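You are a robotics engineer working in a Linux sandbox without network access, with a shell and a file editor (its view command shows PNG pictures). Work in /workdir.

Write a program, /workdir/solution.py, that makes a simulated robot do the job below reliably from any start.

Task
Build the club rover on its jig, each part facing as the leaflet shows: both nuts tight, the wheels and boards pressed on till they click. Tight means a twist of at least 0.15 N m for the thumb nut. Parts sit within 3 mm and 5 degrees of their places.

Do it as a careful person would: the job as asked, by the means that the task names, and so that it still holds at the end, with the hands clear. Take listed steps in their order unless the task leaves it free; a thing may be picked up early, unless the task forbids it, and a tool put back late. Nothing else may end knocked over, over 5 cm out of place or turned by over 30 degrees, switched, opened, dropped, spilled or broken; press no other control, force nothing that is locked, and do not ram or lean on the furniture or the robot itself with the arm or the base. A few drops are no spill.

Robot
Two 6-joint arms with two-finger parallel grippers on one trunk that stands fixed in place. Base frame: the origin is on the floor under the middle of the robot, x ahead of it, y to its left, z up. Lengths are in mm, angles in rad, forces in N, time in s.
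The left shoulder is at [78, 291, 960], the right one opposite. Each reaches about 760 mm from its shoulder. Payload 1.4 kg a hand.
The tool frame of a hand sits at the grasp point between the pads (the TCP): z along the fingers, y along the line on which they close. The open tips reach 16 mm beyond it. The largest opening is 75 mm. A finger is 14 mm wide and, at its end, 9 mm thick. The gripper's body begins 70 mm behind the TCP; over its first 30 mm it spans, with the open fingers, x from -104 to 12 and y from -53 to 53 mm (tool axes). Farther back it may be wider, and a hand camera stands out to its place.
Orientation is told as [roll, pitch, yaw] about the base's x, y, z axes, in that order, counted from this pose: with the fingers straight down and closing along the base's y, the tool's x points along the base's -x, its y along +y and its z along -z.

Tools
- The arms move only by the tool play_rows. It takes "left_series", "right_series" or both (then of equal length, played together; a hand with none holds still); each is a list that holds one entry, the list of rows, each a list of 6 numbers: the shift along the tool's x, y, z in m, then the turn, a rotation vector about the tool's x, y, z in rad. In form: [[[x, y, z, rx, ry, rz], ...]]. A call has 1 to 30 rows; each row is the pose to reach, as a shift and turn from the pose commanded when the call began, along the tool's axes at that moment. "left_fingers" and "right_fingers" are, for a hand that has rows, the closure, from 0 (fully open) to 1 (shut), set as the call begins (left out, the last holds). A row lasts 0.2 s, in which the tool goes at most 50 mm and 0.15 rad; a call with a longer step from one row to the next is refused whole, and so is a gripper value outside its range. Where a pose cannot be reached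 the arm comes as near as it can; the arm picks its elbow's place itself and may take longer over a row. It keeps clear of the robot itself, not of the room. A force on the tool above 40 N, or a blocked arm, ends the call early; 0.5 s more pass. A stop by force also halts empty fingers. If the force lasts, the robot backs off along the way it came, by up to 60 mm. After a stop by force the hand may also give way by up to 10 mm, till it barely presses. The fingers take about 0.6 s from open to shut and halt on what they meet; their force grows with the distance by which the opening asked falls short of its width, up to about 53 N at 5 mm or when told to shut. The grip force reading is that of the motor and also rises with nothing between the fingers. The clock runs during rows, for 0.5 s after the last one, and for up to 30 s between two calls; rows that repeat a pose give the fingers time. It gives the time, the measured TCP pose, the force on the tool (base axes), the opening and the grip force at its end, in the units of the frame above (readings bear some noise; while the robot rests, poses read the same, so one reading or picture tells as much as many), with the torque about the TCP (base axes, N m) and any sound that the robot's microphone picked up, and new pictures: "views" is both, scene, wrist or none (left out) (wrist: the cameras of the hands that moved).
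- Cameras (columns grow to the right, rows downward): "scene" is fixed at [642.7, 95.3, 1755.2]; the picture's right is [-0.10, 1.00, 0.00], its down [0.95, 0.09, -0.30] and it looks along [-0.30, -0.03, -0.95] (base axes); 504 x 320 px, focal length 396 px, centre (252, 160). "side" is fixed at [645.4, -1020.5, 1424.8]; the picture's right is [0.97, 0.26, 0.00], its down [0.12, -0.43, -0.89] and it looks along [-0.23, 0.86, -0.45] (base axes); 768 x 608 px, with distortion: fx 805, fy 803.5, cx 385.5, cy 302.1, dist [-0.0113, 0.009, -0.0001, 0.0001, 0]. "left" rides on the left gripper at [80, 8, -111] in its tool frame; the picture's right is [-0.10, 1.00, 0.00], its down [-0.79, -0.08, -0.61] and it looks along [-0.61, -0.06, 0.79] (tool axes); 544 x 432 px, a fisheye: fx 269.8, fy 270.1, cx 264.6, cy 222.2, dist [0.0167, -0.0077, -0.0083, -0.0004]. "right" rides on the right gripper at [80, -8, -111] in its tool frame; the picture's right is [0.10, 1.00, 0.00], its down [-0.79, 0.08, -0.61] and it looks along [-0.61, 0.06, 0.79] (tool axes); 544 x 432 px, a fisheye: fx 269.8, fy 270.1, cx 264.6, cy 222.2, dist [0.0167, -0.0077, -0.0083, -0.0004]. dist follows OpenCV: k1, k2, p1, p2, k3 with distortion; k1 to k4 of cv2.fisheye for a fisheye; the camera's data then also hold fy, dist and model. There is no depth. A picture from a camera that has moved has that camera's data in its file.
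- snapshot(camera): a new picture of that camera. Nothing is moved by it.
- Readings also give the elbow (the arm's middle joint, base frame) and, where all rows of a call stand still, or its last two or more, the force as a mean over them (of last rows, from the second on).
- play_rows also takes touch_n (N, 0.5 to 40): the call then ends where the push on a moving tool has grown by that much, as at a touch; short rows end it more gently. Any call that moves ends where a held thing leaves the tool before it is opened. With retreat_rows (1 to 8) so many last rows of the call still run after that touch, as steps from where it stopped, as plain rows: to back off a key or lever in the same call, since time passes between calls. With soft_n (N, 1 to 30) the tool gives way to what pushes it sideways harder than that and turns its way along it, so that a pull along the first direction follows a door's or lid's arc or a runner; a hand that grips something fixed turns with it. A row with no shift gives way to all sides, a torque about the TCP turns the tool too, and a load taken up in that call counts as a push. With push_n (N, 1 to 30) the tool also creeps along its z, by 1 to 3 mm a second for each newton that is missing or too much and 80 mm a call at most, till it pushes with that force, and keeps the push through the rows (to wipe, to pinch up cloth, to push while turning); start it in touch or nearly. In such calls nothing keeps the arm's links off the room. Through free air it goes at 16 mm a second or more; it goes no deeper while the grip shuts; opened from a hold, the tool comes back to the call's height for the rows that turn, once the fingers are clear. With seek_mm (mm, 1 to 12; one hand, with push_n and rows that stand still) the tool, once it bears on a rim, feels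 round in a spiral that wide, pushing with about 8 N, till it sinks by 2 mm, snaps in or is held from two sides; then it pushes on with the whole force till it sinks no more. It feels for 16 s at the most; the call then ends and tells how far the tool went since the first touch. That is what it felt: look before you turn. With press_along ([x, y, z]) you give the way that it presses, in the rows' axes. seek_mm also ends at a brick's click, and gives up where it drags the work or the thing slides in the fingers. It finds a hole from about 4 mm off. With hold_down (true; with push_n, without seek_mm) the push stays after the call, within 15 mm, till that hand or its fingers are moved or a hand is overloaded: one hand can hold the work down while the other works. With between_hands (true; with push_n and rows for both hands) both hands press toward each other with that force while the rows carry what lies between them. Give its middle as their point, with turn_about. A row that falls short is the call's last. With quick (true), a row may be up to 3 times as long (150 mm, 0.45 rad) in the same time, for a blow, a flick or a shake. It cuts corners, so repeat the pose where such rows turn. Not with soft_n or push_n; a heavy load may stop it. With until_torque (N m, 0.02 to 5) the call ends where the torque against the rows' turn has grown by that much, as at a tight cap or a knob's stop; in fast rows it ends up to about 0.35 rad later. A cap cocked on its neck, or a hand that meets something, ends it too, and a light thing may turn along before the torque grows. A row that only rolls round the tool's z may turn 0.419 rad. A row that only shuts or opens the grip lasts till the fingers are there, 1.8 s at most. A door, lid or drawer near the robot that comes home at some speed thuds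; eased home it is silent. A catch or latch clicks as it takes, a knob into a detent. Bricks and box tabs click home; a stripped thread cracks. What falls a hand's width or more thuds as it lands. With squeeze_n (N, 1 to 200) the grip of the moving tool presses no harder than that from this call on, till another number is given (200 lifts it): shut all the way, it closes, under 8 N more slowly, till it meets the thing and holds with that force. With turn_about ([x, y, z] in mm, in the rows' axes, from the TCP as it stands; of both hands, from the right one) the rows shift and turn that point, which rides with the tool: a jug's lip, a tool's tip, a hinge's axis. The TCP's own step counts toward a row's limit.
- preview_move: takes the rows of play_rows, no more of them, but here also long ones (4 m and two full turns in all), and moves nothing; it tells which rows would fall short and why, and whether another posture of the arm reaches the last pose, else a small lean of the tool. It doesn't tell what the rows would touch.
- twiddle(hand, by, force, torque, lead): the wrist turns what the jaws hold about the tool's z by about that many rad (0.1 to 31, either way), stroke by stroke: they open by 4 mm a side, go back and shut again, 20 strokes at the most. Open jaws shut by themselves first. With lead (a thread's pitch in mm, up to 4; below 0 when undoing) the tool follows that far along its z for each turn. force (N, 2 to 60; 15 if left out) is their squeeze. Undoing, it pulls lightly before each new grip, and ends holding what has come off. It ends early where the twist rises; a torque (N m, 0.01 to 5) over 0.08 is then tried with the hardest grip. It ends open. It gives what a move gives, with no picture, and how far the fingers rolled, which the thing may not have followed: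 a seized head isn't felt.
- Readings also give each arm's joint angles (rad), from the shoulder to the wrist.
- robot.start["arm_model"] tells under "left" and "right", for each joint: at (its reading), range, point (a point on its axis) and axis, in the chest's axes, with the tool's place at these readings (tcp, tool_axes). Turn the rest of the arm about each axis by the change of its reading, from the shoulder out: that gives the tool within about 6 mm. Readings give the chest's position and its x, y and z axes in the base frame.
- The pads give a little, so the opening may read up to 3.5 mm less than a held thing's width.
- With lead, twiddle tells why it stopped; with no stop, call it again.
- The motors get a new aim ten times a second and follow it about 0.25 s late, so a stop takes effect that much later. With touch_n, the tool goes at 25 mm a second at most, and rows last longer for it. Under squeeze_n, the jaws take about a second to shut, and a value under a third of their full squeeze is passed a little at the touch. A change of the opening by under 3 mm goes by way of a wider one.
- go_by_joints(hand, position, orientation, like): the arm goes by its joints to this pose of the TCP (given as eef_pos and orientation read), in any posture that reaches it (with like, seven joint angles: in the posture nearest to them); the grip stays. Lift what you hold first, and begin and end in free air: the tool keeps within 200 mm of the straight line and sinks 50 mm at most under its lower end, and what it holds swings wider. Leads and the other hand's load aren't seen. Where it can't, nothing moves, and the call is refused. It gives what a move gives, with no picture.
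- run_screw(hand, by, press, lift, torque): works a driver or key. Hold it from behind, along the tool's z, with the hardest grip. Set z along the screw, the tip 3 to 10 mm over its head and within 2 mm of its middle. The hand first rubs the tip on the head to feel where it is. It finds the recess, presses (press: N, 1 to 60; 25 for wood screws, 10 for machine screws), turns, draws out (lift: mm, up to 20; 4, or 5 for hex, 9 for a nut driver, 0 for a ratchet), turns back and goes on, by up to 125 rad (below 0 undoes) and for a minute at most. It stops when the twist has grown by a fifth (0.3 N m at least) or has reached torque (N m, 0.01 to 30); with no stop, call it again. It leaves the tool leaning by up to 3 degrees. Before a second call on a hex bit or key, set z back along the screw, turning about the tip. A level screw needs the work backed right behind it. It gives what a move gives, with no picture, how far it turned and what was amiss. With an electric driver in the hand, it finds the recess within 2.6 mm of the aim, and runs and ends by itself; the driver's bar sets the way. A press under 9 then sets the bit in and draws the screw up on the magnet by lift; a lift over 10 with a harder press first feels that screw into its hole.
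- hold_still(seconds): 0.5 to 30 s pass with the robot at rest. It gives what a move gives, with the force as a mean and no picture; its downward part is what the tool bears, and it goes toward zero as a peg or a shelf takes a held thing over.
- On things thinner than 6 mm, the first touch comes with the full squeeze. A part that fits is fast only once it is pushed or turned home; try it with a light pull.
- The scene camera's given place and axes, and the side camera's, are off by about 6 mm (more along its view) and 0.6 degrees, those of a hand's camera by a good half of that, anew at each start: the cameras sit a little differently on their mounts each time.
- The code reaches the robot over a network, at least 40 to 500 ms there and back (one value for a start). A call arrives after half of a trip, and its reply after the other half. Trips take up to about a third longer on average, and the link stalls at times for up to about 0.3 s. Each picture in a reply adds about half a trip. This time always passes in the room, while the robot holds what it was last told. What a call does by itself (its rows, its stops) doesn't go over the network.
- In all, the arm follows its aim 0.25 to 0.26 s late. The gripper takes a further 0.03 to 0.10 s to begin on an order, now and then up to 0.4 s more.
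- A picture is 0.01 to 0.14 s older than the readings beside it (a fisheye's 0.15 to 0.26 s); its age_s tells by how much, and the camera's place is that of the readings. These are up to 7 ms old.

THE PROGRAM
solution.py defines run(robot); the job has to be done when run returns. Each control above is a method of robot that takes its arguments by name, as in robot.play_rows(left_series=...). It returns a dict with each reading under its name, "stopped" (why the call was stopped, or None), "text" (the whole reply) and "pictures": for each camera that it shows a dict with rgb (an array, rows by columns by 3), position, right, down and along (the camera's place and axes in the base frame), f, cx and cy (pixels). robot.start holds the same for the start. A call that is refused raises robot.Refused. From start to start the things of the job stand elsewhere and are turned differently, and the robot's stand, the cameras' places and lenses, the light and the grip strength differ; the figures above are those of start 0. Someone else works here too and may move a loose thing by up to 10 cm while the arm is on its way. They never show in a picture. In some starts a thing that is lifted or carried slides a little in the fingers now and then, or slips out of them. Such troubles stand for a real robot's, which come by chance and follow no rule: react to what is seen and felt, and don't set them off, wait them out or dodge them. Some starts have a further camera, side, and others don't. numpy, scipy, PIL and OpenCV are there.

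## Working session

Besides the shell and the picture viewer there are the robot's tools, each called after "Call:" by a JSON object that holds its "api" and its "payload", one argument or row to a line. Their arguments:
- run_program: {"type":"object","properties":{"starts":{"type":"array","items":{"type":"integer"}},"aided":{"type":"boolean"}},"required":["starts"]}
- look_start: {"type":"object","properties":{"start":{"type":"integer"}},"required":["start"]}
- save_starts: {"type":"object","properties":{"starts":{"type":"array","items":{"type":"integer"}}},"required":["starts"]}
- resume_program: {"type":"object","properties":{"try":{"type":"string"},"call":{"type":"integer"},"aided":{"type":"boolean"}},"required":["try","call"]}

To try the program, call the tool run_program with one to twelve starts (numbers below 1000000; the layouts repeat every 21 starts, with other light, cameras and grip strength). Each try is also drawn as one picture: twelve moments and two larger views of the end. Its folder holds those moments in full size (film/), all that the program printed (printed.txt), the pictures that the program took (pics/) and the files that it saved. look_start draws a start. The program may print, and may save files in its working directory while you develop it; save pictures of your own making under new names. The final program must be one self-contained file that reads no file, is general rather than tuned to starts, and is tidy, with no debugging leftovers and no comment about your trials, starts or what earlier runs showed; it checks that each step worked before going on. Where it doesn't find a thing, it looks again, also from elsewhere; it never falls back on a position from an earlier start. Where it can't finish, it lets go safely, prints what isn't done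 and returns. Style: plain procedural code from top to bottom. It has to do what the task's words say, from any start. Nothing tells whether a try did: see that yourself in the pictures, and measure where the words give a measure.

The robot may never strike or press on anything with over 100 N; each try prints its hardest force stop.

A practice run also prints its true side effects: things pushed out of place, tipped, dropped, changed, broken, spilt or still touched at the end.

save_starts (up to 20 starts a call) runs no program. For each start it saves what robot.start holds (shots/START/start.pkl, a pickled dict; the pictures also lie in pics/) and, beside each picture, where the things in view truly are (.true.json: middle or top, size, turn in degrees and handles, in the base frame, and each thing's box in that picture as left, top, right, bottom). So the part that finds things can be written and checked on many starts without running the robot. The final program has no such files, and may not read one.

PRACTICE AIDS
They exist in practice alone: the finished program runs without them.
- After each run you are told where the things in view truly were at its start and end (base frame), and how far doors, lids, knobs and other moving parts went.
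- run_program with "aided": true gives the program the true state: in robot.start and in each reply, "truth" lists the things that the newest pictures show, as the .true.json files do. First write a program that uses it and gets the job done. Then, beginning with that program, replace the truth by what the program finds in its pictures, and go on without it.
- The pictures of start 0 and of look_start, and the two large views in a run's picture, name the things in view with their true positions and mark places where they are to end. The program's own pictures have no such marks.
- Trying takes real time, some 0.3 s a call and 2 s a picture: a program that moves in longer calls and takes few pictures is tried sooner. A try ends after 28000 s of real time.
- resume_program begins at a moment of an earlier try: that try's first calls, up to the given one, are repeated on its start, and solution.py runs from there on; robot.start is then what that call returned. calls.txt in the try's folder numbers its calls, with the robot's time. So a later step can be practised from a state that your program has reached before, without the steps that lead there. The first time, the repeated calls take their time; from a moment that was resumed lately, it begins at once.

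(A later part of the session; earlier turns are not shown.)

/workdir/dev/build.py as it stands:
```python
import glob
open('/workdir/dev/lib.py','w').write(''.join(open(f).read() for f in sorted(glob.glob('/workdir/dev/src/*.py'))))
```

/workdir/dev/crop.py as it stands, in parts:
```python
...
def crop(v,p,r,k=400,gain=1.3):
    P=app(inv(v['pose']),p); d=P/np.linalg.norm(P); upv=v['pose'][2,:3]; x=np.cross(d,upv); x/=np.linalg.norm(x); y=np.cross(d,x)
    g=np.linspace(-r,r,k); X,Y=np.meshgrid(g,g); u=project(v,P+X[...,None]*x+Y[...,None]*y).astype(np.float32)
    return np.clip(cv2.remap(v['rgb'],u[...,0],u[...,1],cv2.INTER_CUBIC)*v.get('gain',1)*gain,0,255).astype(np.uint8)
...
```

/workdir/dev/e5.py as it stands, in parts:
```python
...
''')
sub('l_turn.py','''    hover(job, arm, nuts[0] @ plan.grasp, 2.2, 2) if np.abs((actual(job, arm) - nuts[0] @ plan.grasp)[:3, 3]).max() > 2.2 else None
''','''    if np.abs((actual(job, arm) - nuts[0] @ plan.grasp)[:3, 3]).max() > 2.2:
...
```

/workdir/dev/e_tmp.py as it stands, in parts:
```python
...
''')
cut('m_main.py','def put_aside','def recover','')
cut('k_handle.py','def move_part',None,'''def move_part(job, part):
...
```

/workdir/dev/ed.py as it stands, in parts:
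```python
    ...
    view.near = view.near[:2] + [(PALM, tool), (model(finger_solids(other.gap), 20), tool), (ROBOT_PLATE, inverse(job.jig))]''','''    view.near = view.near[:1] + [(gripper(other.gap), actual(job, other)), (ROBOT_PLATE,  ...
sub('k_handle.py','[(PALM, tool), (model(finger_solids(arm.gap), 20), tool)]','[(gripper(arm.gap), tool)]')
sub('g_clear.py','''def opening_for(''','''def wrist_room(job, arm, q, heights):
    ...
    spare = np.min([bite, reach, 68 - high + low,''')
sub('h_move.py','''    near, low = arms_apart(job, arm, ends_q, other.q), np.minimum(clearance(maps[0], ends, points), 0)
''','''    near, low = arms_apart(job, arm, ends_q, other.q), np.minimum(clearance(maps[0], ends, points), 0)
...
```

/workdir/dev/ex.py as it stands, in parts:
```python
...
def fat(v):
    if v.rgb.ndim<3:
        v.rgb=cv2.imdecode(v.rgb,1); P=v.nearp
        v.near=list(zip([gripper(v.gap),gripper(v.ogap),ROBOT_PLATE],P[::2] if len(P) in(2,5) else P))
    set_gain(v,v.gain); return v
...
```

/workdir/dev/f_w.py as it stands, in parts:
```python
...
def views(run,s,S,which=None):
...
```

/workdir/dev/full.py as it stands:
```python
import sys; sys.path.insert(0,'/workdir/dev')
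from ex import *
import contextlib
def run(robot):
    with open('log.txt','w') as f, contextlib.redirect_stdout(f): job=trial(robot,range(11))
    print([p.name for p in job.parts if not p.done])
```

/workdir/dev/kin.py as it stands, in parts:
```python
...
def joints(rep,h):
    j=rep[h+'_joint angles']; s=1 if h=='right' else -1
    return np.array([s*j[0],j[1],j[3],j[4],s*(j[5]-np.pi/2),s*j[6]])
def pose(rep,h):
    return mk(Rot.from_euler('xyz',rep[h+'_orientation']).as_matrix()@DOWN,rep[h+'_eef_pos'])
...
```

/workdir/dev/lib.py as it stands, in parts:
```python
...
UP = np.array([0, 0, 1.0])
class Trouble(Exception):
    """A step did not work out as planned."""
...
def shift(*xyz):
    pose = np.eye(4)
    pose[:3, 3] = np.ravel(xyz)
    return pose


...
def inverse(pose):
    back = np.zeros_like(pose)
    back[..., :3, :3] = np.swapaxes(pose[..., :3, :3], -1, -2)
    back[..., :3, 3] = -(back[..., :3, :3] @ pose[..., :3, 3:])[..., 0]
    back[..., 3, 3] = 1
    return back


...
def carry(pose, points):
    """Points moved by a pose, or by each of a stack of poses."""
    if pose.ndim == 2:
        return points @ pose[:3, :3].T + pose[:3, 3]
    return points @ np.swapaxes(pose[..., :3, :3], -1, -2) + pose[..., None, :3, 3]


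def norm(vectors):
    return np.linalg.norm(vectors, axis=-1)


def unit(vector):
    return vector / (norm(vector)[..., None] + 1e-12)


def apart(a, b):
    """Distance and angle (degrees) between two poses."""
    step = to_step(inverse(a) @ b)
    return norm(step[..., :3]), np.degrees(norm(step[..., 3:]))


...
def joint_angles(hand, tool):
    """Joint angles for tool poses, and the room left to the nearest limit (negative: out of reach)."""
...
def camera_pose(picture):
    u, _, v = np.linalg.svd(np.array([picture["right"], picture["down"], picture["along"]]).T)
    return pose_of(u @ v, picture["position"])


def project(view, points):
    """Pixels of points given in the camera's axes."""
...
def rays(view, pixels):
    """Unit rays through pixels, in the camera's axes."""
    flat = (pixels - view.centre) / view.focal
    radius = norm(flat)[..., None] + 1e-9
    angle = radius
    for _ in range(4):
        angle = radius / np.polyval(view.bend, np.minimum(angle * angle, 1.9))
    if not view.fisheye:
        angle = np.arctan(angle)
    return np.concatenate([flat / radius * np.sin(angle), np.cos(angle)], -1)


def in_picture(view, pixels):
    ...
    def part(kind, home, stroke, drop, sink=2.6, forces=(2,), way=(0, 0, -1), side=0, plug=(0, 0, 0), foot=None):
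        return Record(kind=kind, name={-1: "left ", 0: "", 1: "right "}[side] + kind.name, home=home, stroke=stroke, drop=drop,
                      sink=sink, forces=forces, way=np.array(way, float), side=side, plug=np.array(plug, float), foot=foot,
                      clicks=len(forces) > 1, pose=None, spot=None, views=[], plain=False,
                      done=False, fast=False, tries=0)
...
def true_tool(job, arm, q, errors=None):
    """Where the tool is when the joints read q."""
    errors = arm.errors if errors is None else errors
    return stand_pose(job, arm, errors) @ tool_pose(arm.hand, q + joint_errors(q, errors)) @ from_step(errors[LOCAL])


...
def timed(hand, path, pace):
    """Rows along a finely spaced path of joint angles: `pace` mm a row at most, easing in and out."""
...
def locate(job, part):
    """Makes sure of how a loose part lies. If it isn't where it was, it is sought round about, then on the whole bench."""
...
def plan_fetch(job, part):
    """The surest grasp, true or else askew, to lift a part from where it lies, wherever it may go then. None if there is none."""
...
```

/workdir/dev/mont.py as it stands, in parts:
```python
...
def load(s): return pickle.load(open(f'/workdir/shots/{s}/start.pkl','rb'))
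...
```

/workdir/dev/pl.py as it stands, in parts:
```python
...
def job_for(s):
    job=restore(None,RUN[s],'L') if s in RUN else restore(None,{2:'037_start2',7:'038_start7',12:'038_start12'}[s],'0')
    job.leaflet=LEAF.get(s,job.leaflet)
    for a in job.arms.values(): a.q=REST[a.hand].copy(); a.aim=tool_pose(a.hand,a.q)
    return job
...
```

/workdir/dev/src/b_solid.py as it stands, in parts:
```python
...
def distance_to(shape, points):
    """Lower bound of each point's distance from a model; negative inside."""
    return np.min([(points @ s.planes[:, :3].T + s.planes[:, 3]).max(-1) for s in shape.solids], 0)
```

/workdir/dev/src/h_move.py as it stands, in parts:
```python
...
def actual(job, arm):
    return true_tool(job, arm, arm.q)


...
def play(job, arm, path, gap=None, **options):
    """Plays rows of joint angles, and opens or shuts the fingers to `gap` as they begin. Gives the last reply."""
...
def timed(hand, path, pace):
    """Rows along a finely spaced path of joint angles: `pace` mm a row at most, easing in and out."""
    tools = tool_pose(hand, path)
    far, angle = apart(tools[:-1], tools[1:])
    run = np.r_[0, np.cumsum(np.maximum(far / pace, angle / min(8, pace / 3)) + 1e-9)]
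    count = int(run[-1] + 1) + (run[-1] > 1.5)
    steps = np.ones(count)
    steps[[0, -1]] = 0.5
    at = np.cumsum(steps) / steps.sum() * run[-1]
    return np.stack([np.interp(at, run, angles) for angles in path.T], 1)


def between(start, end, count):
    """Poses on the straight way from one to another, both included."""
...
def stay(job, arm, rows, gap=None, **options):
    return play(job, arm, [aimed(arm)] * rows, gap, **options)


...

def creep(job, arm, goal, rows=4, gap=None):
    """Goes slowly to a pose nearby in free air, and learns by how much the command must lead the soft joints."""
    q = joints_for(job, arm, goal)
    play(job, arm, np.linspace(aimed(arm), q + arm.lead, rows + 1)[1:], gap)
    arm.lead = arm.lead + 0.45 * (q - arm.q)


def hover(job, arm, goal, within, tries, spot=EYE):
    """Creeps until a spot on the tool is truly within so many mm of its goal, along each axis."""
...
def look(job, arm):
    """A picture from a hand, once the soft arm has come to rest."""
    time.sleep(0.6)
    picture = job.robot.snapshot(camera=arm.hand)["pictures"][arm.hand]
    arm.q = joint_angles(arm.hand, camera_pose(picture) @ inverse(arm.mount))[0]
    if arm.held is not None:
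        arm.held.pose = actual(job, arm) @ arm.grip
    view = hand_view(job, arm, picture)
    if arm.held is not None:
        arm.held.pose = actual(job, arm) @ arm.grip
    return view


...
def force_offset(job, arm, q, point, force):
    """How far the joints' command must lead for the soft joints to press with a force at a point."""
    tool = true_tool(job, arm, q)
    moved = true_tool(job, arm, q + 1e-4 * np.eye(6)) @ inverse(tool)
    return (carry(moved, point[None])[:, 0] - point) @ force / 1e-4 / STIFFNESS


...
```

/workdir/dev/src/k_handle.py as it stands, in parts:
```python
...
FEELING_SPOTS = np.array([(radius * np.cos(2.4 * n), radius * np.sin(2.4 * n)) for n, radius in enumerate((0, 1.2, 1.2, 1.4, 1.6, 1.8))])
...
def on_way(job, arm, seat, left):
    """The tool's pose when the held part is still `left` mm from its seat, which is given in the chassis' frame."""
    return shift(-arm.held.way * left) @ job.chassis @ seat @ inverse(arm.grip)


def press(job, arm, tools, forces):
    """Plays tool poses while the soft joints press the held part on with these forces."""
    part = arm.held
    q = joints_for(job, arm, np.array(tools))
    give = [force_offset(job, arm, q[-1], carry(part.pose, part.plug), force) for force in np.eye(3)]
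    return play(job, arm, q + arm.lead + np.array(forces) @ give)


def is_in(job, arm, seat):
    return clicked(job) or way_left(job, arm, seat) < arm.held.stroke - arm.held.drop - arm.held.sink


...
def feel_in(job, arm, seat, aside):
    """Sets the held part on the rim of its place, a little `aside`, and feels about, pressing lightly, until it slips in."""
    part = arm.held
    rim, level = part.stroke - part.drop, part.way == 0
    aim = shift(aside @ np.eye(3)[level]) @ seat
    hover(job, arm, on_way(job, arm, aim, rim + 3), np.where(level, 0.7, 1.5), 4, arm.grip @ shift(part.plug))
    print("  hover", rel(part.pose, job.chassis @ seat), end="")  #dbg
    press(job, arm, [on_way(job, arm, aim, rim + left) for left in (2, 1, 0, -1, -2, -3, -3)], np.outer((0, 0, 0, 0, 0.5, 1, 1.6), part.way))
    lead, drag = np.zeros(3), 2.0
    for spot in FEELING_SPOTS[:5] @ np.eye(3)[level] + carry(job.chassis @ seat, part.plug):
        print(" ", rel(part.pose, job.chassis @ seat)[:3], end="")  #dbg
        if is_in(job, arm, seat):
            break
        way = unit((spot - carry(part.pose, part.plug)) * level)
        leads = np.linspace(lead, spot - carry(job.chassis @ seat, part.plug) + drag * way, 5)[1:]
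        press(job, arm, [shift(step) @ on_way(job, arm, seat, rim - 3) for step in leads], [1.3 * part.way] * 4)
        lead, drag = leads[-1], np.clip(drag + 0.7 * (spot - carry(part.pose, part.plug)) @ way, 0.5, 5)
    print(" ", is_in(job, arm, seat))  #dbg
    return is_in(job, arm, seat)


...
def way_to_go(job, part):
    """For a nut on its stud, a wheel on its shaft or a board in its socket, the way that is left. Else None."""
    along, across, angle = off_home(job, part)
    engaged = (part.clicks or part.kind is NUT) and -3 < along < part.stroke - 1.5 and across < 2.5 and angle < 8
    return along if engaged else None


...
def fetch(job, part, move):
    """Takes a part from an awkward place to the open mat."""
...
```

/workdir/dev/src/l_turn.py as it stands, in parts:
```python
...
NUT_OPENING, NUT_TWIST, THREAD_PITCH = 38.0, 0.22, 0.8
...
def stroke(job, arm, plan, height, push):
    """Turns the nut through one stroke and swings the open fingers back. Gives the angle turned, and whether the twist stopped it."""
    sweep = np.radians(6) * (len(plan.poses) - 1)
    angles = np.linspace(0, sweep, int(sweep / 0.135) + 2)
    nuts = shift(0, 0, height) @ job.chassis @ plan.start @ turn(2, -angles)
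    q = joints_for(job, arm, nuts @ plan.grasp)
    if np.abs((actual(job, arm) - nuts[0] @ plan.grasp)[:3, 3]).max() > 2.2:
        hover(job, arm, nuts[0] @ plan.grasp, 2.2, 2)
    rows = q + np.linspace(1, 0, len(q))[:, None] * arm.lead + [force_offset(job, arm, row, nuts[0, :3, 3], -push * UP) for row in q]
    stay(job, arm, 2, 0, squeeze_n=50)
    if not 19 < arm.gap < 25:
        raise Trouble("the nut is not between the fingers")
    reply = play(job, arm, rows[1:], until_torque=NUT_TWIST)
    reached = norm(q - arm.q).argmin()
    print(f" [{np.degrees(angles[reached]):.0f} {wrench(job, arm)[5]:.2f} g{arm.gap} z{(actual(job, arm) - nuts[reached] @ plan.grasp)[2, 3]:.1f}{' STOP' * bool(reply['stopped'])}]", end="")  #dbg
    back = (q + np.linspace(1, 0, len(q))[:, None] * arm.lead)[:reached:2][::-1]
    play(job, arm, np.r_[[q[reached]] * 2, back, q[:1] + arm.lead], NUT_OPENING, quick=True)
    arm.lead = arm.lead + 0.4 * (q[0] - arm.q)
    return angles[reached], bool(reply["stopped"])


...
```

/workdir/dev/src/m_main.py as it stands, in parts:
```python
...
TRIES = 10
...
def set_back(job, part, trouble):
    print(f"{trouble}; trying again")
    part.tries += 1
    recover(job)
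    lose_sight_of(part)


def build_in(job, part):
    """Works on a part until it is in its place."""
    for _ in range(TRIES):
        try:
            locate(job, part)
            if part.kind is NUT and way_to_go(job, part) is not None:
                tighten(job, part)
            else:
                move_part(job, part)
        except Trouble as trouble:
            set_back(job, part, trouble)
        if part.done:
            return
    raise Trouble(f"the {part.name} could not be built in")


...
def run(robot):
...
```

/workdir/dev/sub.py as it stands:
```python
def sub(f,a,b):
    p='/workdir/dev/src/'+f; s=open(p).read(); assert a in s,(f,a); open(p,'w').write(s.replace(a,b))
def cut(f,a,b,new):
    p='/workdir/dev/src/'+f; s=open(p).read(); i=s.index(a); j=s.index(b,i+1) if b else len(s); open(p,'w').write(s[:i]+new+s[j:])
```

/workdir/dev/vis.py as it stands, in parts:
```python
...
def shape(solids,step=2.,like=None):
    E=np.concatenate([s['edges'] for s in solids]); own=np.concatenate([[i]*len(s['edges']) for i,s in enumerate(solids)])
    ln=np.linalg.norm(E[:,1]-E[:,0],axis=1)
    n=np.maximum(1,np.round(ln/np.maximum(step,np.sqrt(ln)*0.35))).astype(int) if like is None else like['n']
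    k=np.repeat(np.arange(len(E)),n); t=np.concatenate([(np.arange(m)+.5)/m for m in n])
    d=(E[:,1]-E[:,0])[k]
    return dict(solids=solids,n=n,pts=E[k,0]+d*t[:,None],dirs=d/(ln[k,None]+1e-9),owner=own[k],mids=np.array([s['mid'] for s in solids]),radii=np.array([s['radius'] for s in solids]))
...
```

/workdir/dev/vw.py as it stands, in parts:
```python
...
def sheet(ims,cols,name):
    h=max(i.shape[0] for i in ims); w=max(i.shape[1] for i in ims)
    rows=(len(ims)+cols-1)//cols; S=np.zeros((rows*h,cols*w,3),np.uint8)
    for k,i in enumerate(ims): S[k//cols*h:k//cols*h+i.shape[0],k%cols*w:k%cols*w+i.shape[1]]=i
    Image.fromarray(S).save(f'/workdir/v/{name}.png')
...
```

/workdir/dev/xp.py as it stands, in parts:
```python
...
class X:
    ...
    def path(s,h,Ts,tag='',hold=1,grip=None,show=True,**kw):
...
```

```bash
cd /workdir/dev; export OMP_NUM_THREADS=1 OPENBLAS_NUM_THREADS=1; python3 - <<'E'
from sub import *
sub('h_move.py','''    time.sleep(0.6)
    picture = job.robot.snapshot(camera=arm.hand)["pictures"][arm.hand]
    arm.q = joint_angles(arm.hand, camera_pose(picture) @ inverse(arm.mount))[0]
''','''    for _ in range(4):
        time.sleep(0.6)
        picture, before = job.robot.snapshot(camera=arm.hand)["pictures"][arm.hand], actual(job, arm)
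        arm.q = joint_angles(arm.hand, camera_pose(picture) @ inverse(arm.mount))[0]
        if apart(before, actual(job, arm))[0] < 4.5:
            break
''')
sub('h_move.py','''    run = np.r_[0, np.cumsum(np.maximum(far / pace, angle / min(8, pace / 3)) + 1e-9)]
    count = int(run[-1] + 1) + (run[-1] > 1.5)
    steps = np.ones(count)
    steps[[0, -1]] = 0.5
''','''    run = np.r_[0, np.cumsum(np.max([far / pace, angle / min(8, pace / 3), np.abs(np.diff(path[:, 2])) / 0.12], 0) + 1e-9)]
    count = int(run[-1] + 1.6) + (run[-1] > 1.5)
    steps = np.minimum(np.minimum(0.5 * np.arange(1, count + 1), 0.35 * np.arange(count, 0, -1)), 1)
''')
sub('h_move.py','''    arm.lead = arm.lead + 0.45 * (q - arm.q)
''','''    learn_lead(job, arm, q, 0.45)
''')
sub('h_move.py','''def creep(job''','''def learn_lead(job, arm, q, rate):
    """Learns by how much the command must lead the soft joints. The lead stays small, in case the hand is resting on something."""
    lead = arm.lead + rate * (q - arm.q)
    arm.lead = lead * 16 / max(apart(true_tool(job, arm, q), true_tool(job, arm, q + lead))[0], 16)


def creep(job''')
sub('h_move.py','''    """Goes slowly to a pose nearby in free air, and learns by how much the command must lead the soft joints."""''','''    """Goes slowly to a pose nearby in free air."""''')
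sub('l_turn.py','''    arm.lead = arm.lead + 0.4 * (q[0] - arm.q)
''','''    learn_lead(job, arm, q[0], 0.4)
''')
cut('l_turn.py','''    if np.abs((actual(job, arm) - nuts[0]''','''    reply = play(''','''    for attempt in range(4):
        if attempt or np.abs((actual(job, arm) - nuts[0] @ plan.grasp)[:3, 3]).max() > 2.2:
            hover(job, arm, nuts[0] @ plan.grasp, 2.2, 2 + attempt)
        stay(job, arm, 2, 0, squeeze_n=50)
        if 19 < arm.gap < 25:
            break
        print(" miss", arm.gap, end="")  #dbg
        stay(job, arm, 2, NUT_OPENING)
    else:
        raise Trouble("the nut is not between the fingers")
    rows = q + np.linspace(1, 0, len(q))[:, None] * arm.lead + [force_offset(job, arm, row, nuts[0, :3, 3], -push * UP) for row in q]
''')
cut('k_handle.py','''    lead, drag = np.zeros(3), 2.0''','''    print(" ", is_in''','''    lead, drag, middle, spots = np.zeros(3), 2.0, carry(job.chassis @ seat, part.plug), list(FEELING_SPOTS[:5] @ np.eye(3)[level])
    for _ in range(9):
        print(" ", rel(part.pose, job.chassis @ seat)[:3], end="")  #dbg
        if is_in(job, arm, seat) or not spots:
            break
        way = unit((middle + spots[0] - carry(part.pose, part.plug)) * level)
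        leads = np.linspace(lead, spots[0] + drag * way, 5)[1:]
        press(job, arm, [shift(step) @ on_way(job, arm, seat, rim - 3) for step in leads], [1.3 * part.way] * 4)
        short = (middle + spots[0] - carry(part.pose, part.plug)) @ way
        lead, drag, spots = leads[-1], np.clip(drag + 0.7 * short, 0.5, 9), spots[int(short < 2):]
''')
sub('m_main.py','''def build_in(job, part):
    """Works on a part until it is in its place."""
    for _ in range(TRIES):
        try:
            locate(job, part)
''','''def clear_the_way(job, part):
    """Takes away the loose parts that lie where this one has to pass on its way in."""
    way_in = job.chassis @ between(part.home, shift(-part.way * (part.stroke + 14)) @ part.home, 6)
    for other in job.parts:
        if other is not part and not other.done and other.pose is not None and way_to_go(job, other) is None:
            if distance_to(part.kind.shape, carry(inverse(way_in) @ other.pose, other.kind.shape.points[::7])).min() < 8:
                locate(job, other)
                fetch(job, other, plan_fetch(job, other))


def build_in(job, part):
    """Works on a part until it is in its place."""
    for _ in range(TRIES):
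        try:
            clear_the_way(job, part)
            locate(job, part)
''')
E
python3 build.py; sed -n '/^def distance_to(/,/^def /p' src/b_solid.py; cat src/d_track.py | sed -n 1,80p
```

```text
def distance_to(shape, points):
    """Lower bound of each point's distance from a model; negative inside."""
    return np.min([(points @ s.planes[:, :3].T + s.planes[:, 3]).max(-1) for s in shape.solids], 0)


# ---------------------------------------------------------------- fitting a model's edges to pictures

def outline(view, shape, pose, others):
    """The visible edge points with different paints on their sides: indices, pixels, normals and those paints."""
    local = inverse(view.pose) @ pose
    points = carry(local, shape.points)
    pixels, depth = project(view, points), norm(points)
    along = project(view, points + 0.2 * shape.along @ local[:3, :3].T) - pixels
    index = np.flatnonzero(in_picture(view, pixels) & (points[:, 2] > 10) & (norm(along) * depth > 0.05 * view.focal[0]))
    pixels, normals = pixels[index], unit(along[index, ::-1] * (-1, 1))
    met = cast([(shape, pose)] + others, view.pose, rays(view, np.r_[pixels - 0.4 * normals, pixels + 0.4 * normals]))
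    reach, paint, thing, piece = [values.reshape(2, -1) for values in met]
    seen = ((thing == 0) & (piece == shape.owner[index])).any(0) & (paint[0] != paint[1])
    seen &= reach.min(0) > depth[index] * (1 - 3 / view.focal[0])
    return index[seen], pixels[seen], normals[seen], paint[:, seen]


def edge_candidates(view, shape, pose, others, reach):
    """For each outline point, the three best edges of the picture within `reach` pixels across it."""
    index, pixels, normals, paint = outline(view, shape, pose, others + view.near)
    if not len(index):
        return index, pixels, normals, np.zeros((0, 3)), np.zeros((0, 3))
    steps = np.arange(-reach - 2, reach + 2.01, 0.5)
    across, along = pixels[:, None] + steps[:, None] * normals[:, None], normals[:, None, ::-1] * (1, -1)
    colour = sum(sample(view.image, across + side * along) for side in (-1, 0, 1)) / 3
    slope, tones = norm(colour[:, 2:] - colour[:, :-2])[:, 2:-2], tone(colour)
    first, second = paint[:, :, None]
    change = tones[:, 6:] - tones[:, :-6]
    agrees = np.where((first < 0) | (second < 0), 0.7, (unit(change) * unit(TONES[second] - TONES[first])).sum(-1))
    power = np.clip(agrees, 0, 1) * np.minimum(norm(change) / 1.5, 1)
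    power *= np.sqrt(likeness(tones[:, :-6], first) * likeness(tones[:, 6:], second))
    before, here, after = slope[:, :-2], slope[:, 1:-1], slope[:, 2:]
    power = power[:, 1:-1] * ((here > before) & (here >= after) & (here > 2.5))
    offset = steps[4:-4] + 0.25 * (before - after) / np.minimum(before + after - 2 * here, -1e-6)
    best = np.argsort(-power, 1)[:, :3]
    return index, pixels, normals, np.take_along_axis(offset, best, 1), np.take_along_axis(power, best, 1)


def pull_of_edges(at, offsets, power, sigma):
    """How far each outline point should move, and how sure that is."""
    weight = power * np.exp(-0.5 * np.minimum(((offsets - at[:, None]) / sigma) ** 2, 50))
    total = weight.sum(1)
    return (weight * (offsets - at[:, None])).sum(1) / (total + 1e-9), total / (total + 0.15)


def fit_edges(shape, pose, views, others, spread, reaches, pivot=EYE, prior=None):
    """Refines a pose. `spread` is the doubt about the prior, as a step of the frame `pivot` of the model.

    Gives the pose, the share of the outline that was found, its number of points and the pose's information.
    """
    prior = pose if prior is None else prior
    belief = np.linalg.inv(spread if np.ndim(spread) == 2 else np.diag(np.square(spread, dtype=float)))
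    sizes = np.array([0.1, 0.1, 0.1, 0.001, 0.001, 0.001])
    nudges = np.array([EYE] + [pivot @ from_step(step) @ inverse(pivot) for step in np.diag(sizes)])
    for reach in reaches:
        found = [edge_candidates(view, shape, pose, others, reach) for view in views]
        for sigma in np.geomspace(max(0.6 * reach, 0.8), max(0.12 * reach, 0.6), 6):
            information, pull = belief.copy(), -belief @ to_step(inverse(prior @ pivot) @ pose @ pivot)
            sure = count = 0
            for view, (index, pixels, normals, offsets, power) in zip(views, found):
                moved = project(view, carry(inverse(view.pose) @ pose @ nudges, shape.points[index]))
                at = ((moved - pixels) * normals).sum(-1)
                slopes = (at[1:] - at[0]) / sizes[:, None]
                wanted, weight = pull_of_edges(at[0], offsets, power, sigma)
                sure, count = sure + weight.sum(), count + len(weight)
                weighted = slopes * weight / (1.5 * sigma) ** 2
                information += weighted @ slopes.T
                pull += weighted @ wanted
            pose = pose @ pivot @ from_step(np.linalg.solve(information, pull)) @ inverse(pivot)
    return Record(pose=from_step(to_step(pose)), score=sure / max(count, 1), count=count, information=information)
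```

```bash
cd /workdir/dev; export OMP_NUM_THREADS=1 OPENBLAS_NUM_THREADS=1; python3 - <<'E'
from sub import *
sub('m_main.py','''        except Trouble as trouble:
            set_back(job, part, trouble)
        if part.done:''','''        except (Trouble, ValueError) as trouble:
            isinstance(trouble, Trouble) or __import__("traceback").print_exc(file=__import__("sys").stdout)  #dbg
            set_back(job, part, trouble)
        if part.done:''')
sub('m_main.py','''            except Trouble as trouble:
                set_back(job, part, trouble)''','''            except (Trouble, ValueError) as trouble:
                isinstance(trouble, Trouble) or __import__("traceback").print_exc(file=__import__("sys").stdout)  #dbg
                set_back(job, part, trouble)''')
sub('m_main.py','''    except Trouble as trouble:
        print(f"Giving up''','''    except Exception as trouble:
        print(f"Giving up''')
E
python3 build.py; cat > t38.py <<'E'
from ex import *
from pl import job_for
for s in (6,20,14):
    job=job_for(s)
    lib.locate=lambda job,o:print(s,'locate',o.name); lib.fetch=lambda job,o,m:print('fetch',m.cost)
    for p in job.parts: clear_the_way(job,p)
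a=job.arms['left']; p=np.linspace(a.q,a.q+.9,40); print(np.diff(timed('left',p,44)[:,0]), np.diff(timed('left',p[:2],12)[:,0]), timed('left',p[:2],12)[:,0],p[1,0])
E
python3 t38.py; cp full.py ../solution.py
```

```text
6 locate sonar
fetch 0.8110707353429537
20 locate sonar
fetch 0.619748144747789
[0.04 0.05 0.05 0.05 0.05 0.04 0.04 0.04 0.04 0.04 0.04 0.04 0.04 0.04 0.04 0.04 0.04 0.04 0.04 0.03 0.02] [0.01] [0.91 0.92] 0.9230769230769231
```

Call:
{"api": "run_program", "payload": {
  "starts": [272,265,261,257]
}}

```text
start 272: the program ran to its end; ended at 1884 s after 859 calls; force stops 1, the hardest at 40 N; side effects: none; picture: runs/047_start272/film.png
truly, at the start (base frame, mm): battery holder middle [272.0, 105.0, 760.0], turned 123.0 degrees; gear motor middle [363.0, 132.0, 761.0], turned 131.0 degrees; gear motor middle [585.0, -89.0, 761.0], turned 139.0 degrees; motor clamp middle [287.0, 202.0, 762.0], turned -45.0 degrees; thumb nut middle [294.0, 332.0, 757.0], turned -28.0 degrees; thumb nut middle [443.0, 145.0, 757.0], turned 173.0 degrees; drive wheel middle [459.0, 233.0, 778.0], turned -135.0 degrees; drive wheel middle [686.0, 7.0, 778.0], turned 45.0 degrees; controller board middle [769.0, -157.0, 766.0], turned -91.0 degrees; line sensor middle [697.0, -224.0, 762.0], turned -117.0 degrees; sonar module middle [437.0, -2.0, 758.0], turned 169.0 degrees; rover chassis middle [527.0, 74.0, 787.0], turned -45.0 degrees; red banana plug middle [325.0, 410.0, 746.0], turned 139.0 degrees; green work board middle [520.0, 68.0, 757.0], turned -45.0 degrees; red banana plug middle [297.0, 438.0, 746.0], turned 162.0 degrees; yellow banana plug middle [280.0, 455.0, 746.0], turned -50.0 degrees
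truly, at the end (base frame, mm): battery holder middle [561.0, 108.0, 784.0], turned -44.0 degrees; gear motor middle [522.0, 144.0, 785.0], turned 135.0 degrees; gear motor middle [598.0, 70.0, 785.0], turned 136.0 degrees; motor clamp middle [566.0, 114.0, 800.0], turned -43.0 degrees; thumb nut middle [547.0, 133.0, 811.0], turned -86.0 degrees; thumb nut middle [586.0, 95.0, 811.0], turned 175.0 degrees; drive wheel middle [524.0, 170.0, 785.0], turned 50.0 degrees; drive wheel middle [624.0, 72.0, 785.0], turned 46.0 degrees; controller board middle [513.0, 60.0, 789.0], turned -44.0 degrees; line sensor middle [464.0, 10.0, 779.0], turned -44.0 degrees; sonar module middle [483.0, 30.0, 792.0], turned -44.0 degrees; black banana plug middle [235.0, 501.0, 746.0], turned 157.0 degrees; black banana plug middle [206.0, 529.0, 746.0], turned 136.0 degrees; yellow banana plug middle [252.0, 484.0, 746.0], turned 136.0 degrees; yellow banana plug middle [280.0, 455.0, 746.0], turned -50.0 degrees; red banana plug middle [297.0, 438.0, 746.0], turned 162.0 degrees
[]

start 265: the program ran to its end; ended at 1402 s after 688 calls; force stops 0; side effects: none; picture: runs/047_start265/film.png
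truly, at the start (base frame, mm): battery holder middle [355.0, 348.0, 758.0], turned 108.0 degrees; gear motor middle [451.0, 236.0, 761.0], turned 85.0 degrees; gear motor middle [450.0, -77.0, 761.0], turned 94.0 degrees; motor clamp middle [446.0, 340.0, 762.0], turned -90.0 degrees; thumb nut middle [493.0, 466.0, 747.0], turned 164.0 degrees; thumb nut middle [383.0, 173.0, 757.0], turned 158.0 degrees; drive wheel middle [590.0, 240.0, 778.0], turned 180.0 degrees; drive wheel middle [590.0, -80.0, 778.0], turned 0.0 degrees; controller board middle [655.0, -26.0, 762.0], turned 10.0 degrees; line sensor middle [521.0, -266.0, 762.0], turned 27.0 degrees; sonar module middle [659.0, 65.0, 758.0], turned 117.0 degrees; rover chassis middle [525.0, 80.0, 787.0], turned -90.0 degrees; knurled nut middle [619.0, -345.0, 757.0], turned 180.0 degrees; green work board middle [516.0, 80.0, 757.0], turned -90.0 degrees
truly, at the end (base frame, mm): battery holder middle [573.0, 80.0, 784.0], turned -90.0 degrees; gear motor middle [571.0, 133.0, 785.0], turned 89.0 degrees; gear motor middle [571.0, 26.0, 785.0], turned 91.0 degrees; motor clamp middle [581.0, 79.0, 800.0], turned 91.0 degrees; thumb nut middle [581.0, 106.0, 811.0], turned 57.0 degrees; thumb nut middle [581.0, 52.0, 811.0], turned 66.0 degrees; drive wheel middle [591.0, 150.0, 785.0], turned 170.0 degrees; drive wheel middle [592.0, 10.0, 785.0], turned 1.0 degrees; controller board middle [505.0, 80.0, 789.0], turned -90.0 degrees; line sensor middle [435.0, 80.0, 779.0], turned -90.0 degrees; sonar module middle [462.0, 80.0, 793.0], turned -90.0 degrees
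[]

start 261: the program ran to its end; ended at 1279 s after 514 calls; force stops 0; side effects: none; picture: runs/047_start261/film.png
truly, at the start (base frame, mm): battery holder middle [389.0, 327.0, 760.0], turned -82.0 degrees; gear motor middle [451.0, 237.0, 761.0], turned 84.0 degrees; gear motor middle [451.0, -77.0, 761.0], turned 96.0 degrees; motor clamp middle [446.0, 340.0, 762.0], turned -90.0 degrees; thumb nut middle [630.0, 336.0, 757.0], turned -175.0 degrees; thumb nut middle [572.0, 408.0, 757.0], turned -152.0 degrees; drive wheel middle [590.0, 240.0, 778.0], turned 180.0 degrees; drive wheel middle [590.0, -80.0, 778.0], turned 0.0 degrees; controller board middle [478.0, -257.0, 762.0], turned -166.0 degrees; line sensor middle [341.0, 87.0, 751.0], turned 74.0 degrees; sonar module middle [656.0, 5.0, 758.0], turned 124.0 degrees; rover chassis middle [525.0, 80.0, 787.0], turned -90.0 degrees; green work board middle [516.0, 80.0, 757.0], turned -90.0 degrees
truly, at the end (base frame, mm): battery holder middle [573.0, 81.0, 784.0], turned -90.0 degrees; gear motor middle [571.0, 133.0, 785.0], turned 90.0 degrees; gear motor middle [571.0, 27.0, 785.0], turned 90.0 degrees; motor clamp middle [581.0, 80.0, 800.0], turned -88.0 degrees; thumb nut middle [581.0, 53.0, 811.0], turned 132.0 degrees; thumb nut middle [581.0, 107.0, 811.0], turned 156.0 degrees; drive wheel middle [592.0, 150.0, 785.0], turned 177.0 degrees; drive wheel middle [592.0, 10.0, 785.0], turned 6.0 degrees; controller board middle [505.0, 80.0, 789.0], turned -90.0 degrees; line sensor middle [435.0, 81.0, 779.0], turned -91.0 degrees; sonar module middle [463.0, 81.0, 792.0], turned -90.0 degrees
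truly, parts that move: brown mailer right front ear turns from 90 (shut) to 0 (open) degrees: -0 at the start, -0 to -0 on the way, -0 at the end; brown mailer front wall turns from 90 (shut) to 0 (open) degrees: 0 at the start, 0 to 0 on the way, 0 at the end
[]

start 257: the program ran to its end; ended at 1713 s after 719 calls; force stops 0; side effects: none; picture: runs/047_start257/film.png
truly, at the start (base frame, mm): battery holder middle [567.0, 204.0, 760.0], turned -41.0 degrees; gear motor middle [451.0, 36.0, 761.0], turned 83.0 degrees; gear motor middle [450.0, -277.0, 761.0], turned 96.0 degrees; motor clamp middle [446.0, 140.0, 762.0], turned -90.0 degrees; thumb nut middle [684.0, 161.0, 749.0], turned -41.0 degrees; thumb nut middle [377.0, 182.0, 757.0], turned -153.0 degrees; drive wheel middle [590.0, 40.0, 778.0], turned 180.0 degrees; drive wheel middle [589.0, -280.0, 778.0], turned 0.0 degrees; controller board middle [364.0, -209.0, 762.0], turned -48.0 degrees; line sensor middle [676.0, -430.0, 762.0], turned -94.0 degrees; sonar module middle [496.0, -459.0, 758.0], turned 158.0 degrees; rover chassis middle [525.0, -120.0, 787.0], turned -90.0 degrees; green work board middle [516.0, -120.0, 757.0], turned -90.0 degrees; black banana plug middle [620.0, 428.0, 746.0], turned 91.0 degrees; black banana plug middle [620.0, 388.0, 746.0], turned 112.0 degrees; yellow banana plug middle [620.0, 364.0, 746.0], turned 91.0 degrees
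truly, at the end (base frame, mm): battery holder middle [573.0, -120.0, 784.0], turned 90.0 degrees; gear motor middle [571.0, -67.0, 785.0], turned 90.0 degrees; gear motor middle [571.0, -173.0, 785.0], turned 91.0 degrees; motor clamp middle [580.0, -119.0, 800.0], turned -89.0 degrees; thumb nut middle [581.0, -147.0, 811.0], turned -51.0 degrees; thumb nut middle [581.0, -93.0, 812.0], turned -51.0 degrees; drive wheel middle [591.0, -50.0, 785.0], turned 108.0 degrees; drive wheel middle [591.0, -189.0, 785.0], turned 9.0 degrees; controller board middle [505.0, -120.0, 789.0], turned -90.0 degrees; line sensor middle [435.0, -120.0, 779.0], turned -90.0 degrees; sonar module middle [462.0, -120.0, 792.0], turned -90.0 degrees
truly, parts that move: brown mailer front wall turns from 90 (shut) to 0 (open) degrees: 0 at the start, 0 to 0 on the way, 0 at the end; brown mailer left front ear turns from 90 (shut) to 0 (open) degrees: -0 at the start, -0 to -0 on the way, -0 at the end
[]
```

```bash
cd /workdir/dev; python3 sm.py 047
```

```text
== 047_start257

battery left 32.0 cY t15@139 cX t15@90 6.3 t 68 c
battery right 57.5 cY t10@0 cY t10@180 1.8 t 138 + p2.0 END0.62 [0.2 0.4 1.3] c
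left motor right 18.8 cX t15@90 cX t15@91 2.3 t 201 + p2.0 END0.53 [-0.6 1. 2.3]
right motor right 18.8 cX t15@91 cX t15@91 2.1 t 254 + p2.0 END0.58 [-0.7 0.7 3.7]
clamp right 22 cY t40@-179 cY t40@180 1.9 t 294 + p2.0 END0.66 [-0.7 0.8 0.9] c
left nut right 22.7 cY t25@150 cX t25@105 1.7 t 366 + p2.0 END0.68 [4.5 0.6 1.6]
tighten right cY t35@180 138 t 418 .SS....S..S..S.SS..SS 4.6 END0.64 [-0.6 0.9 1.8] c
right nut left 22.7 cX t40@75 LIFT 1.3 t 675 c
right nut right 22.7 cX t3@-51 cX t45@90 1.3 t 735 + p2.0 END0.61 [4.1 0.4 4.1]
tighten right cY t30@-180 144 t 781 ......S.........SS 6.1 END0.56 [-0.4 0.3 3.8]
left wheel left 56 cY t51@12 cY t52@12 2.9 t 997 + p3.5 END0.66 [-0.4 0.1 1.5]
right wheel right 56 cY t13@89 cY t15@90 1.7 t 1041 + p3.5 END0.79 [0.1 0.4 1.9]
controller right 43.9 cX t10@132 cX t10@90 1.2 t 1080 + p2.0 END0.63 [0.5 0.2 0.7]
line sensor right 42.0 cY t55@23 LOOSE 4.5 5.4 t 1132 !!the line sensor is not between the fingers; trying again c
line sensor right 32.0 cY t53@21 LOOSE 0.1 10.8 t 1170 !!the line sensor is not between the fingers; trying again c
line sensor right 20.0 cY t33@73 LOOSE -1.6 14.1 t 1207 !!the line sensor is not between the fingers; trying again c
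line sensor right 30.0 cY t53@24 LOOSE -0.1 11.2 t 1243 !!the line sensor is not between the fingers; trying again c
line sensor right 22.0 cY t52@21 LOOSE -1.5 13.2 t 1278 !!the line sensor is not between the fingers; trying again c
line sensor right 34.0 cY t41@40 LOOSE 0.4 11.1 t 1314 slid(0.46,3.3,11.5) c
line sensor left 28.7 cY t5@-31 cY t5@150 6.2 t 1377 c
line sensor left 28.7 cY t40@-30 cY t50@0 1.8 t 1427 - + p2.0 END0.6 [0.5 0.5 0.5]
sonar right 21.0 cX t10@68 cY t35@-159 11.0 t 1495 OVER 13.4 cZ t76@80 cY t35@0 !!the left arm finds no clear way; trying again c
sonar right 21.0 cX t45@119 cY t53@-170 6.6 t 1560 OVER 13.4 cZ t70@15 cY t50@0 + p8.5 + p8.5 END0.41 [2.8 0.3 2.1]
sonar right 45.1 cX t1@103 cX t0@-133 0.5 t 1677 p10.5 END0.44 [-2.2 1.4 1.4]
DONE 11111111111 t 1712.7
== 047_start261

sonar right 46.0 cX t53@122 LOOSE 4.5 4.6 t 68
battery left 32.0 cX t25@98 cX t25@90 3.0 t 136 + p2.0 END0.62 [0.3 0.9 0.6]
left motor left 18.8 cX t15@90 cX t15@90 2.2 t 185 + p2.0 END0.62 [-0.9 0.2 3.1]
right motor left 18.8 cX t30@90 cX t30@90 2.4 t 228 + p2.0 END0.56 [-0.5 0. 1.1]
clamp left 22 cY t25@0 cY t25@8 2.4 t 280 + p2.0 END0.65 [-0.6 0.9 1. ] c
left nut left 22.7 cX t25@101 cX t25@75 1.5 t 338 + p2.0 END0.71 [4.5 0.3 1.9]
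tighten left cX t50@132 138 t 378 ................SS 6.2 END0.56 [-0.1 0.5 1.5] c
right nut left 22.7 cX t30@95 cX t30@75 1.8 t 603 + p2.0 END0.72 [4.4 0.6 1.7]
tighten left cX t55@126 132 t 648 .................SS 6.2 END0.52 [-0.4 0.5 2.9]
left wheel left 56 cY t10@87 cY t15@90 1.3 t 861 + p3.5 END0.77 [0.2 0.5 1.3]
right wheel right 56 cY t51@170 cY t52@167 2.9 t 908 + p3.5 END0.66 [0.6 0.5 1.3]
controller right 43.9 cY t35@14 cX t35@90 2.0 t 955 + END0.61 [0.5 0.1 1. ] c
line sensor left 32.0 cY t10@-111 LOOSE 4.5 6.2 t 1027 !!the line sensor is not between the fingers; trying again c
line sensor left 36.0 cY t8@113 LOOSE 4.5 6.0 t 1066 c
line sensor left 28.7 cY t10@-0 cY t10@0 1.1 t 1115 + p2.0 END0.66 [1. 0.6 0.6] c
sonar right 21.0 cY t20@-150 cX t81@98 6.6 t 1173 OVER 13.4 cY t45@1 cY t5@0 + p10.5 END0.39 [-0.2 0.4 1.5]
DONE 11111111111 t 1279.2
== 047_start265

controller right 52.0 cX t45@100 LIFT 2.2 t 61
sonar left 26.0 cY t49@36 LOOSE 4.5 5.1 t 121 c
battery left 57.5 cY t21@150 cY t20@0 2.7 t 186 + p2.0 END0.6 [0. 0.4 1.4]
left motor left 18.8 cX t15@90 cX t15@90 2.2 t 228 - + p2.0 END0.58 [-0.9 0.9 2.8]
right motor left 18.8 cX t30@90 cX t30@90 2.4 t 286 + p2.0 END0.53 [-0.9 0.1 0.6] c
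clamp left 22 cY t25@-177 cY t25@9 2.4 t 339 + p2.0 END0.58 [-0.7 0.4 1.9] c
left nut left 22.7 cY t25@152 cX t25@75 1.6 t 388 - - - + p2.0 END0.59 [4.4 0.3 1.1]
tighten left cX t35@132 132 t 479 .................SS 6.2 END0.6 [-0.2 0.7 0.9] c
right nut left 22.7 cX t30@124 cX t30@60 1.7 t 691 + p2.0 END0.7 [4.2 0.3 0.7]
tighten left cX t45@126 126 t 738 ..................SS 6.1 END0.49 [-0.5 0.5 1.6]
left wheel left 56 cY t15@71 cY t16@72 1.9 t 931 + p2.0 END0.75 [0.2 0.8 1.3]
right wheel right 56 cY t13@137 cY t32@109 2.2 t 966 + p2.0 END0.78 [0.5 1.2 1. ] c
controller left 52.0 cX t15@90 cY t15@1 1.8 t 1022 + END0.6 [0.5 0.3 0.3]
line sensor right 28.7 cX t10@117 cY t10@-150 5.5 t 1059 c
line sensor right 28.7 cY t15@30 cY t15@180 1.3 t 1100 - - - - + p10.0 - - + END0.61 [0.5 0.3 0.3] c
sonar right 21.0 cY t25@30 cZ t49@-169 6.7 t 1276 OVER 13.4 cZ t49@52 cY t0@23 + p13.0 END0.39 [1.6 0.2 2.2]
sonar left 45.1 cX t12@84 cX t10@90 0.3 t 1372 p4.0 END0.5 [0. 0.3 1.2]
DONE 11111111111 t 1402.2
== 047_start272
 c
sonar left 21.0 cY t20@34 LIFT 0.6 t 99
battery left 32.0 cX t10@-102 cX t10@90 1.8 t 158 + p2.0 END0.55 [-0.3 0.6 0.4]
left motor left 18.8 cX t15@90 cX t15@90 1.8 t 206 + p2.0 END0.55 [-1.6 0.8 4.1]
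right motor right 18.8 cX t40@90 cX t40@90 2.5 t 254 - >> 112 ['stopped in row 17 (right hand): the force on the tool passed its limit at 40 N (the readings are from !!the right arm was stopped: stopped in row 17 (right hand): the force on the tool passed its limit at 40 N (the readings are from after the s c
right motor right 18.8 cX t45@91 cX t45@91 2.8 t 327 + p2.0 END0.55 [-0.8 0.4 1.4]
clamp left 22 cY t20@-1 cY t20@0 2.3 t 374 - - + p2.0 END0.66 [-0.8 0.8 1. ] c
left nut left 22.7 cX t0@-132 cY t0@-161 1.2 t 484 + p2.0 END0.71 [4.4 0.4 1. ]
tighten left cX t25@108 144 t 532 ...............SS 6.4 END0.66 [-1. 0.6 1.4]
right nut left 22.7 cY t25@-18 cY t25@30 1.6 t 735 + p2.0 END0.66 [4.4 0.3 0.6]
tighten left cX t40@85 132 t 774 .................SS 6.1 END0.53 [-0.4 0.3 2.1]
left wheel left 56 cY t19@8 cY t25@-35 1.5 t 983 - - - - - - - - !!the left wheel does not go in; trying again c
left wheel left 56 cY t30@-21 cY t33@-25 1.3 t 1188 - - + p2.0 END0.61 [0.3 1.2 0.3]
right wheel right 16 cX t56@90 LIFT 3.2 t 1269 c
right wheel right 56 cY t9@60 cY t45@90 2.8 t 1313 + p3.5 END0.75 [0.2 0.6 2.5] c c
controller right 46.0 cY t56@45 LOOSE 2.5 7.2 t 1415 c
controller left 43.9 cY t15@0 cX t15@92 1.5 t 1465 - - - + END0.62 [0.6 0.4 0.9]
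line sensor right 28.7 cX t60@108 cX t60@120 8.0 t 1573 c
line sensor left 28.7 cX t5@-61 cY t5@2 1.2 t 1620 - + END0.54 [0.4 0.2 1.3] c
sonar left 45.1 cX t0@162 cX t0@-60 11.7 t 1695 c
sonar right 21.0 cY t5@31 cY t51@161 8.0 t 1751 OVER 13.4 cX t47@31 cY t55@1 + p7.6 END0.41 [2.9 0.7 1.5]
sonar left 45.1 cX t1@18 cX t0@135 0.5 t 1849 p10.5 END0.55 [-1. 0.3 1.9]
DONE 11111111111 t 1884.3
```

```bash
cd /workdir/dev; export OMP_NUM_THREADS=1 OPENBLAS_NUM_THREADS=1; grep -A1 '## tighten' /workdir/runs/047_start257/log.txt | sed -E "s/ >> [0-9]+ \['stopped in (row [0-9]+)[^]]*\]/ \1/g" | cut -c1-1500; for r in /workdir/runs/04[57]_start2[367]*; do grep -A1 '## tighten' $r/log.txt | sed -E "s/ >> [0-9]+ \['stopped in (row [0-9]+)[^]]*\]/ \1/g" | grep -o ' row.*' | cut -c1-200; done; cat > t39.py <<'E'
from ex import *
ims=[]
for run in ('047_start257','047_start261','047_start265'):
    V=pickle.load(open(f'/workdir/runs/{run}/views.pkl','rb')); c=[]
    for v in V[12:]:
        T=v.parts[0][1]
        if T is None or v.parts[3][1] is None or norm(v.parts[3][1][:2,3]-(0,56))<60: continue
        u=project(v,carry(inverse(v.pose),T[:3,3]))
        if norm(u-(264,222))<190: c.append((norm(v.pose[:3,3]-T[:3,3]),v))
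    for d,v in sorted(c,key=lambda o:o[0])[:8:2]:
        fat(v); ims.append(lab(crop(v,v.parts[0][1][:3,3],45,380),f'{run[-3:]} {v.call}'))
sheet(ims,4,'a')
E
python3 t39.py
```

```text
## tighten right cY t35@180 138 t 418.3
 [132 0.06 g21.4 z-0.2] row 3  [15 0.01 g21.7 z-6.7 STOP] row 2  [0 0.02 g21.3 z-11.0 STOP] [132 0.11 g21.0 z0.0] [132 0.08 g21.6 z-1.6] [132 0.10 g21.1 z-2.7] [132 0.12 g21.5 z0.7] row 3  [15 -0.05 g21.3 z-9.2 STOP] [132 0.12 g21.1 z-1.5] [132 0.05 g21.5 z-1.2] row 3  [7 -0.05 g21.1 z-3.2 STOP] [132 0.11 g21.1 z-0.2] [132 0.12 g21.6 z6.7] row 3  [7 -0.10 g21.6 z-4.4 STOP] [132 0.22 g21.1 z-0.8] row 3  [7 0.01 g21.5 z-6.1 STOP] row 3  [7 0.03 g21.6 z-3.8 STOP] [132 0.10 g21.5 z-1.8] [132 0.07 g21.3 z-0.6] row 3  [15 0.01 g21.7 z-5.5 STOP] row 3  [0 -0.04 g21.4 z-5.0 STOP] TIGHT 4.6 t 660.4
--
## tighten right cY t30@-180 144 t 781.8
 [138 0.11 g21.0 z-1.1] [138 0.06 g21.4 z0.8] [138 0.07 g21.5 z-1.0] [138 0.10 g21.1 z2.1] [138 0.11 g21.5 z3.8] [138 0.12 g21.3 z0.2] row 4  [23 0.06 g21.5 z-2.9 STOP] [138 0.05 g21.5 z2.8] [138 0.12 g21.5 z-0.8] [138 0.09 g21.5 z-2.2] [138 0.09 g21.1 z-2.0] [138 0.08 g21.4 z-1.7] [138 0.09 g21.3 z2.2] [138 0.12 g21.2 z4.2] [138 0.09 g21.7 z2.6] [138 0.12 g20.9 z3.0] row 13  [92 -0.04 g21.5 z2.3 STOP] row 3  [8 -0.09 g21.4 z-0.3 STOP] TIGHT 6.1 t 991.4
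 row 18  [138 -0.04 g21.2 z-0.3 STOP] row 3  [15 -0.08 g21.1 z0.4 STOP] TIGHT 6.2 t 474.7
 row 18  [130 -0.12 g21.6 z-0.2 STOP] row 3  [8 -0.11 g21.3 z-1.4 STOP] TIGHT 6.1 t 736.4
 row 10  [66 -0.07 g21.5 z0.1 STOP] row 3  [7 -0.13 g21.3 z-0.7 STOP] TIGHT 6.1 t 649.8
 row 17  [123 -0.09 g21.3 z0.5 STOP] row 3  [8 -0.16 g21.1 z-0.7 STOP] TIGHT 6.1 t 881.2
 row 12  [81 -0.09 g21.3 z-0.3 STOP] row 5  [22 -0.06 g21.0 z-1.0 STOP] TIGHT 6.2 t 592.9
 row 11  [74 -0.04 g21.3 z-2.5 STOP] row 3  [7 -0.13 g20.9 z0.2 STOP] TIGHT 6.2 t 861.8
 row 10  [67 -0.06 g21.7 z-0.0 STOP] row 3  [7 -0.02 g21.1 z0.4 STOP] TIGHT 6.2 t 672.0
 row 3  [15 0.04 g21.2 z-0.5 STOP] row 3  [15 -0.12 g21.2 z0.3 STOP] TIGHT 6.1 t 931.6
 row 16  [115 -0.09 g21.2 z0.4 STOP] row 17  [115 -0.05 g21.3 z-2.0 STOP] TIGHT 6.4 t 729.1
 row 10  [59 -0.03 g21.9 z-1.0 STOP] row 3  [7 0.16 g21.5 z1.3 STOP] TIGHT 6.1 t 977.1
```

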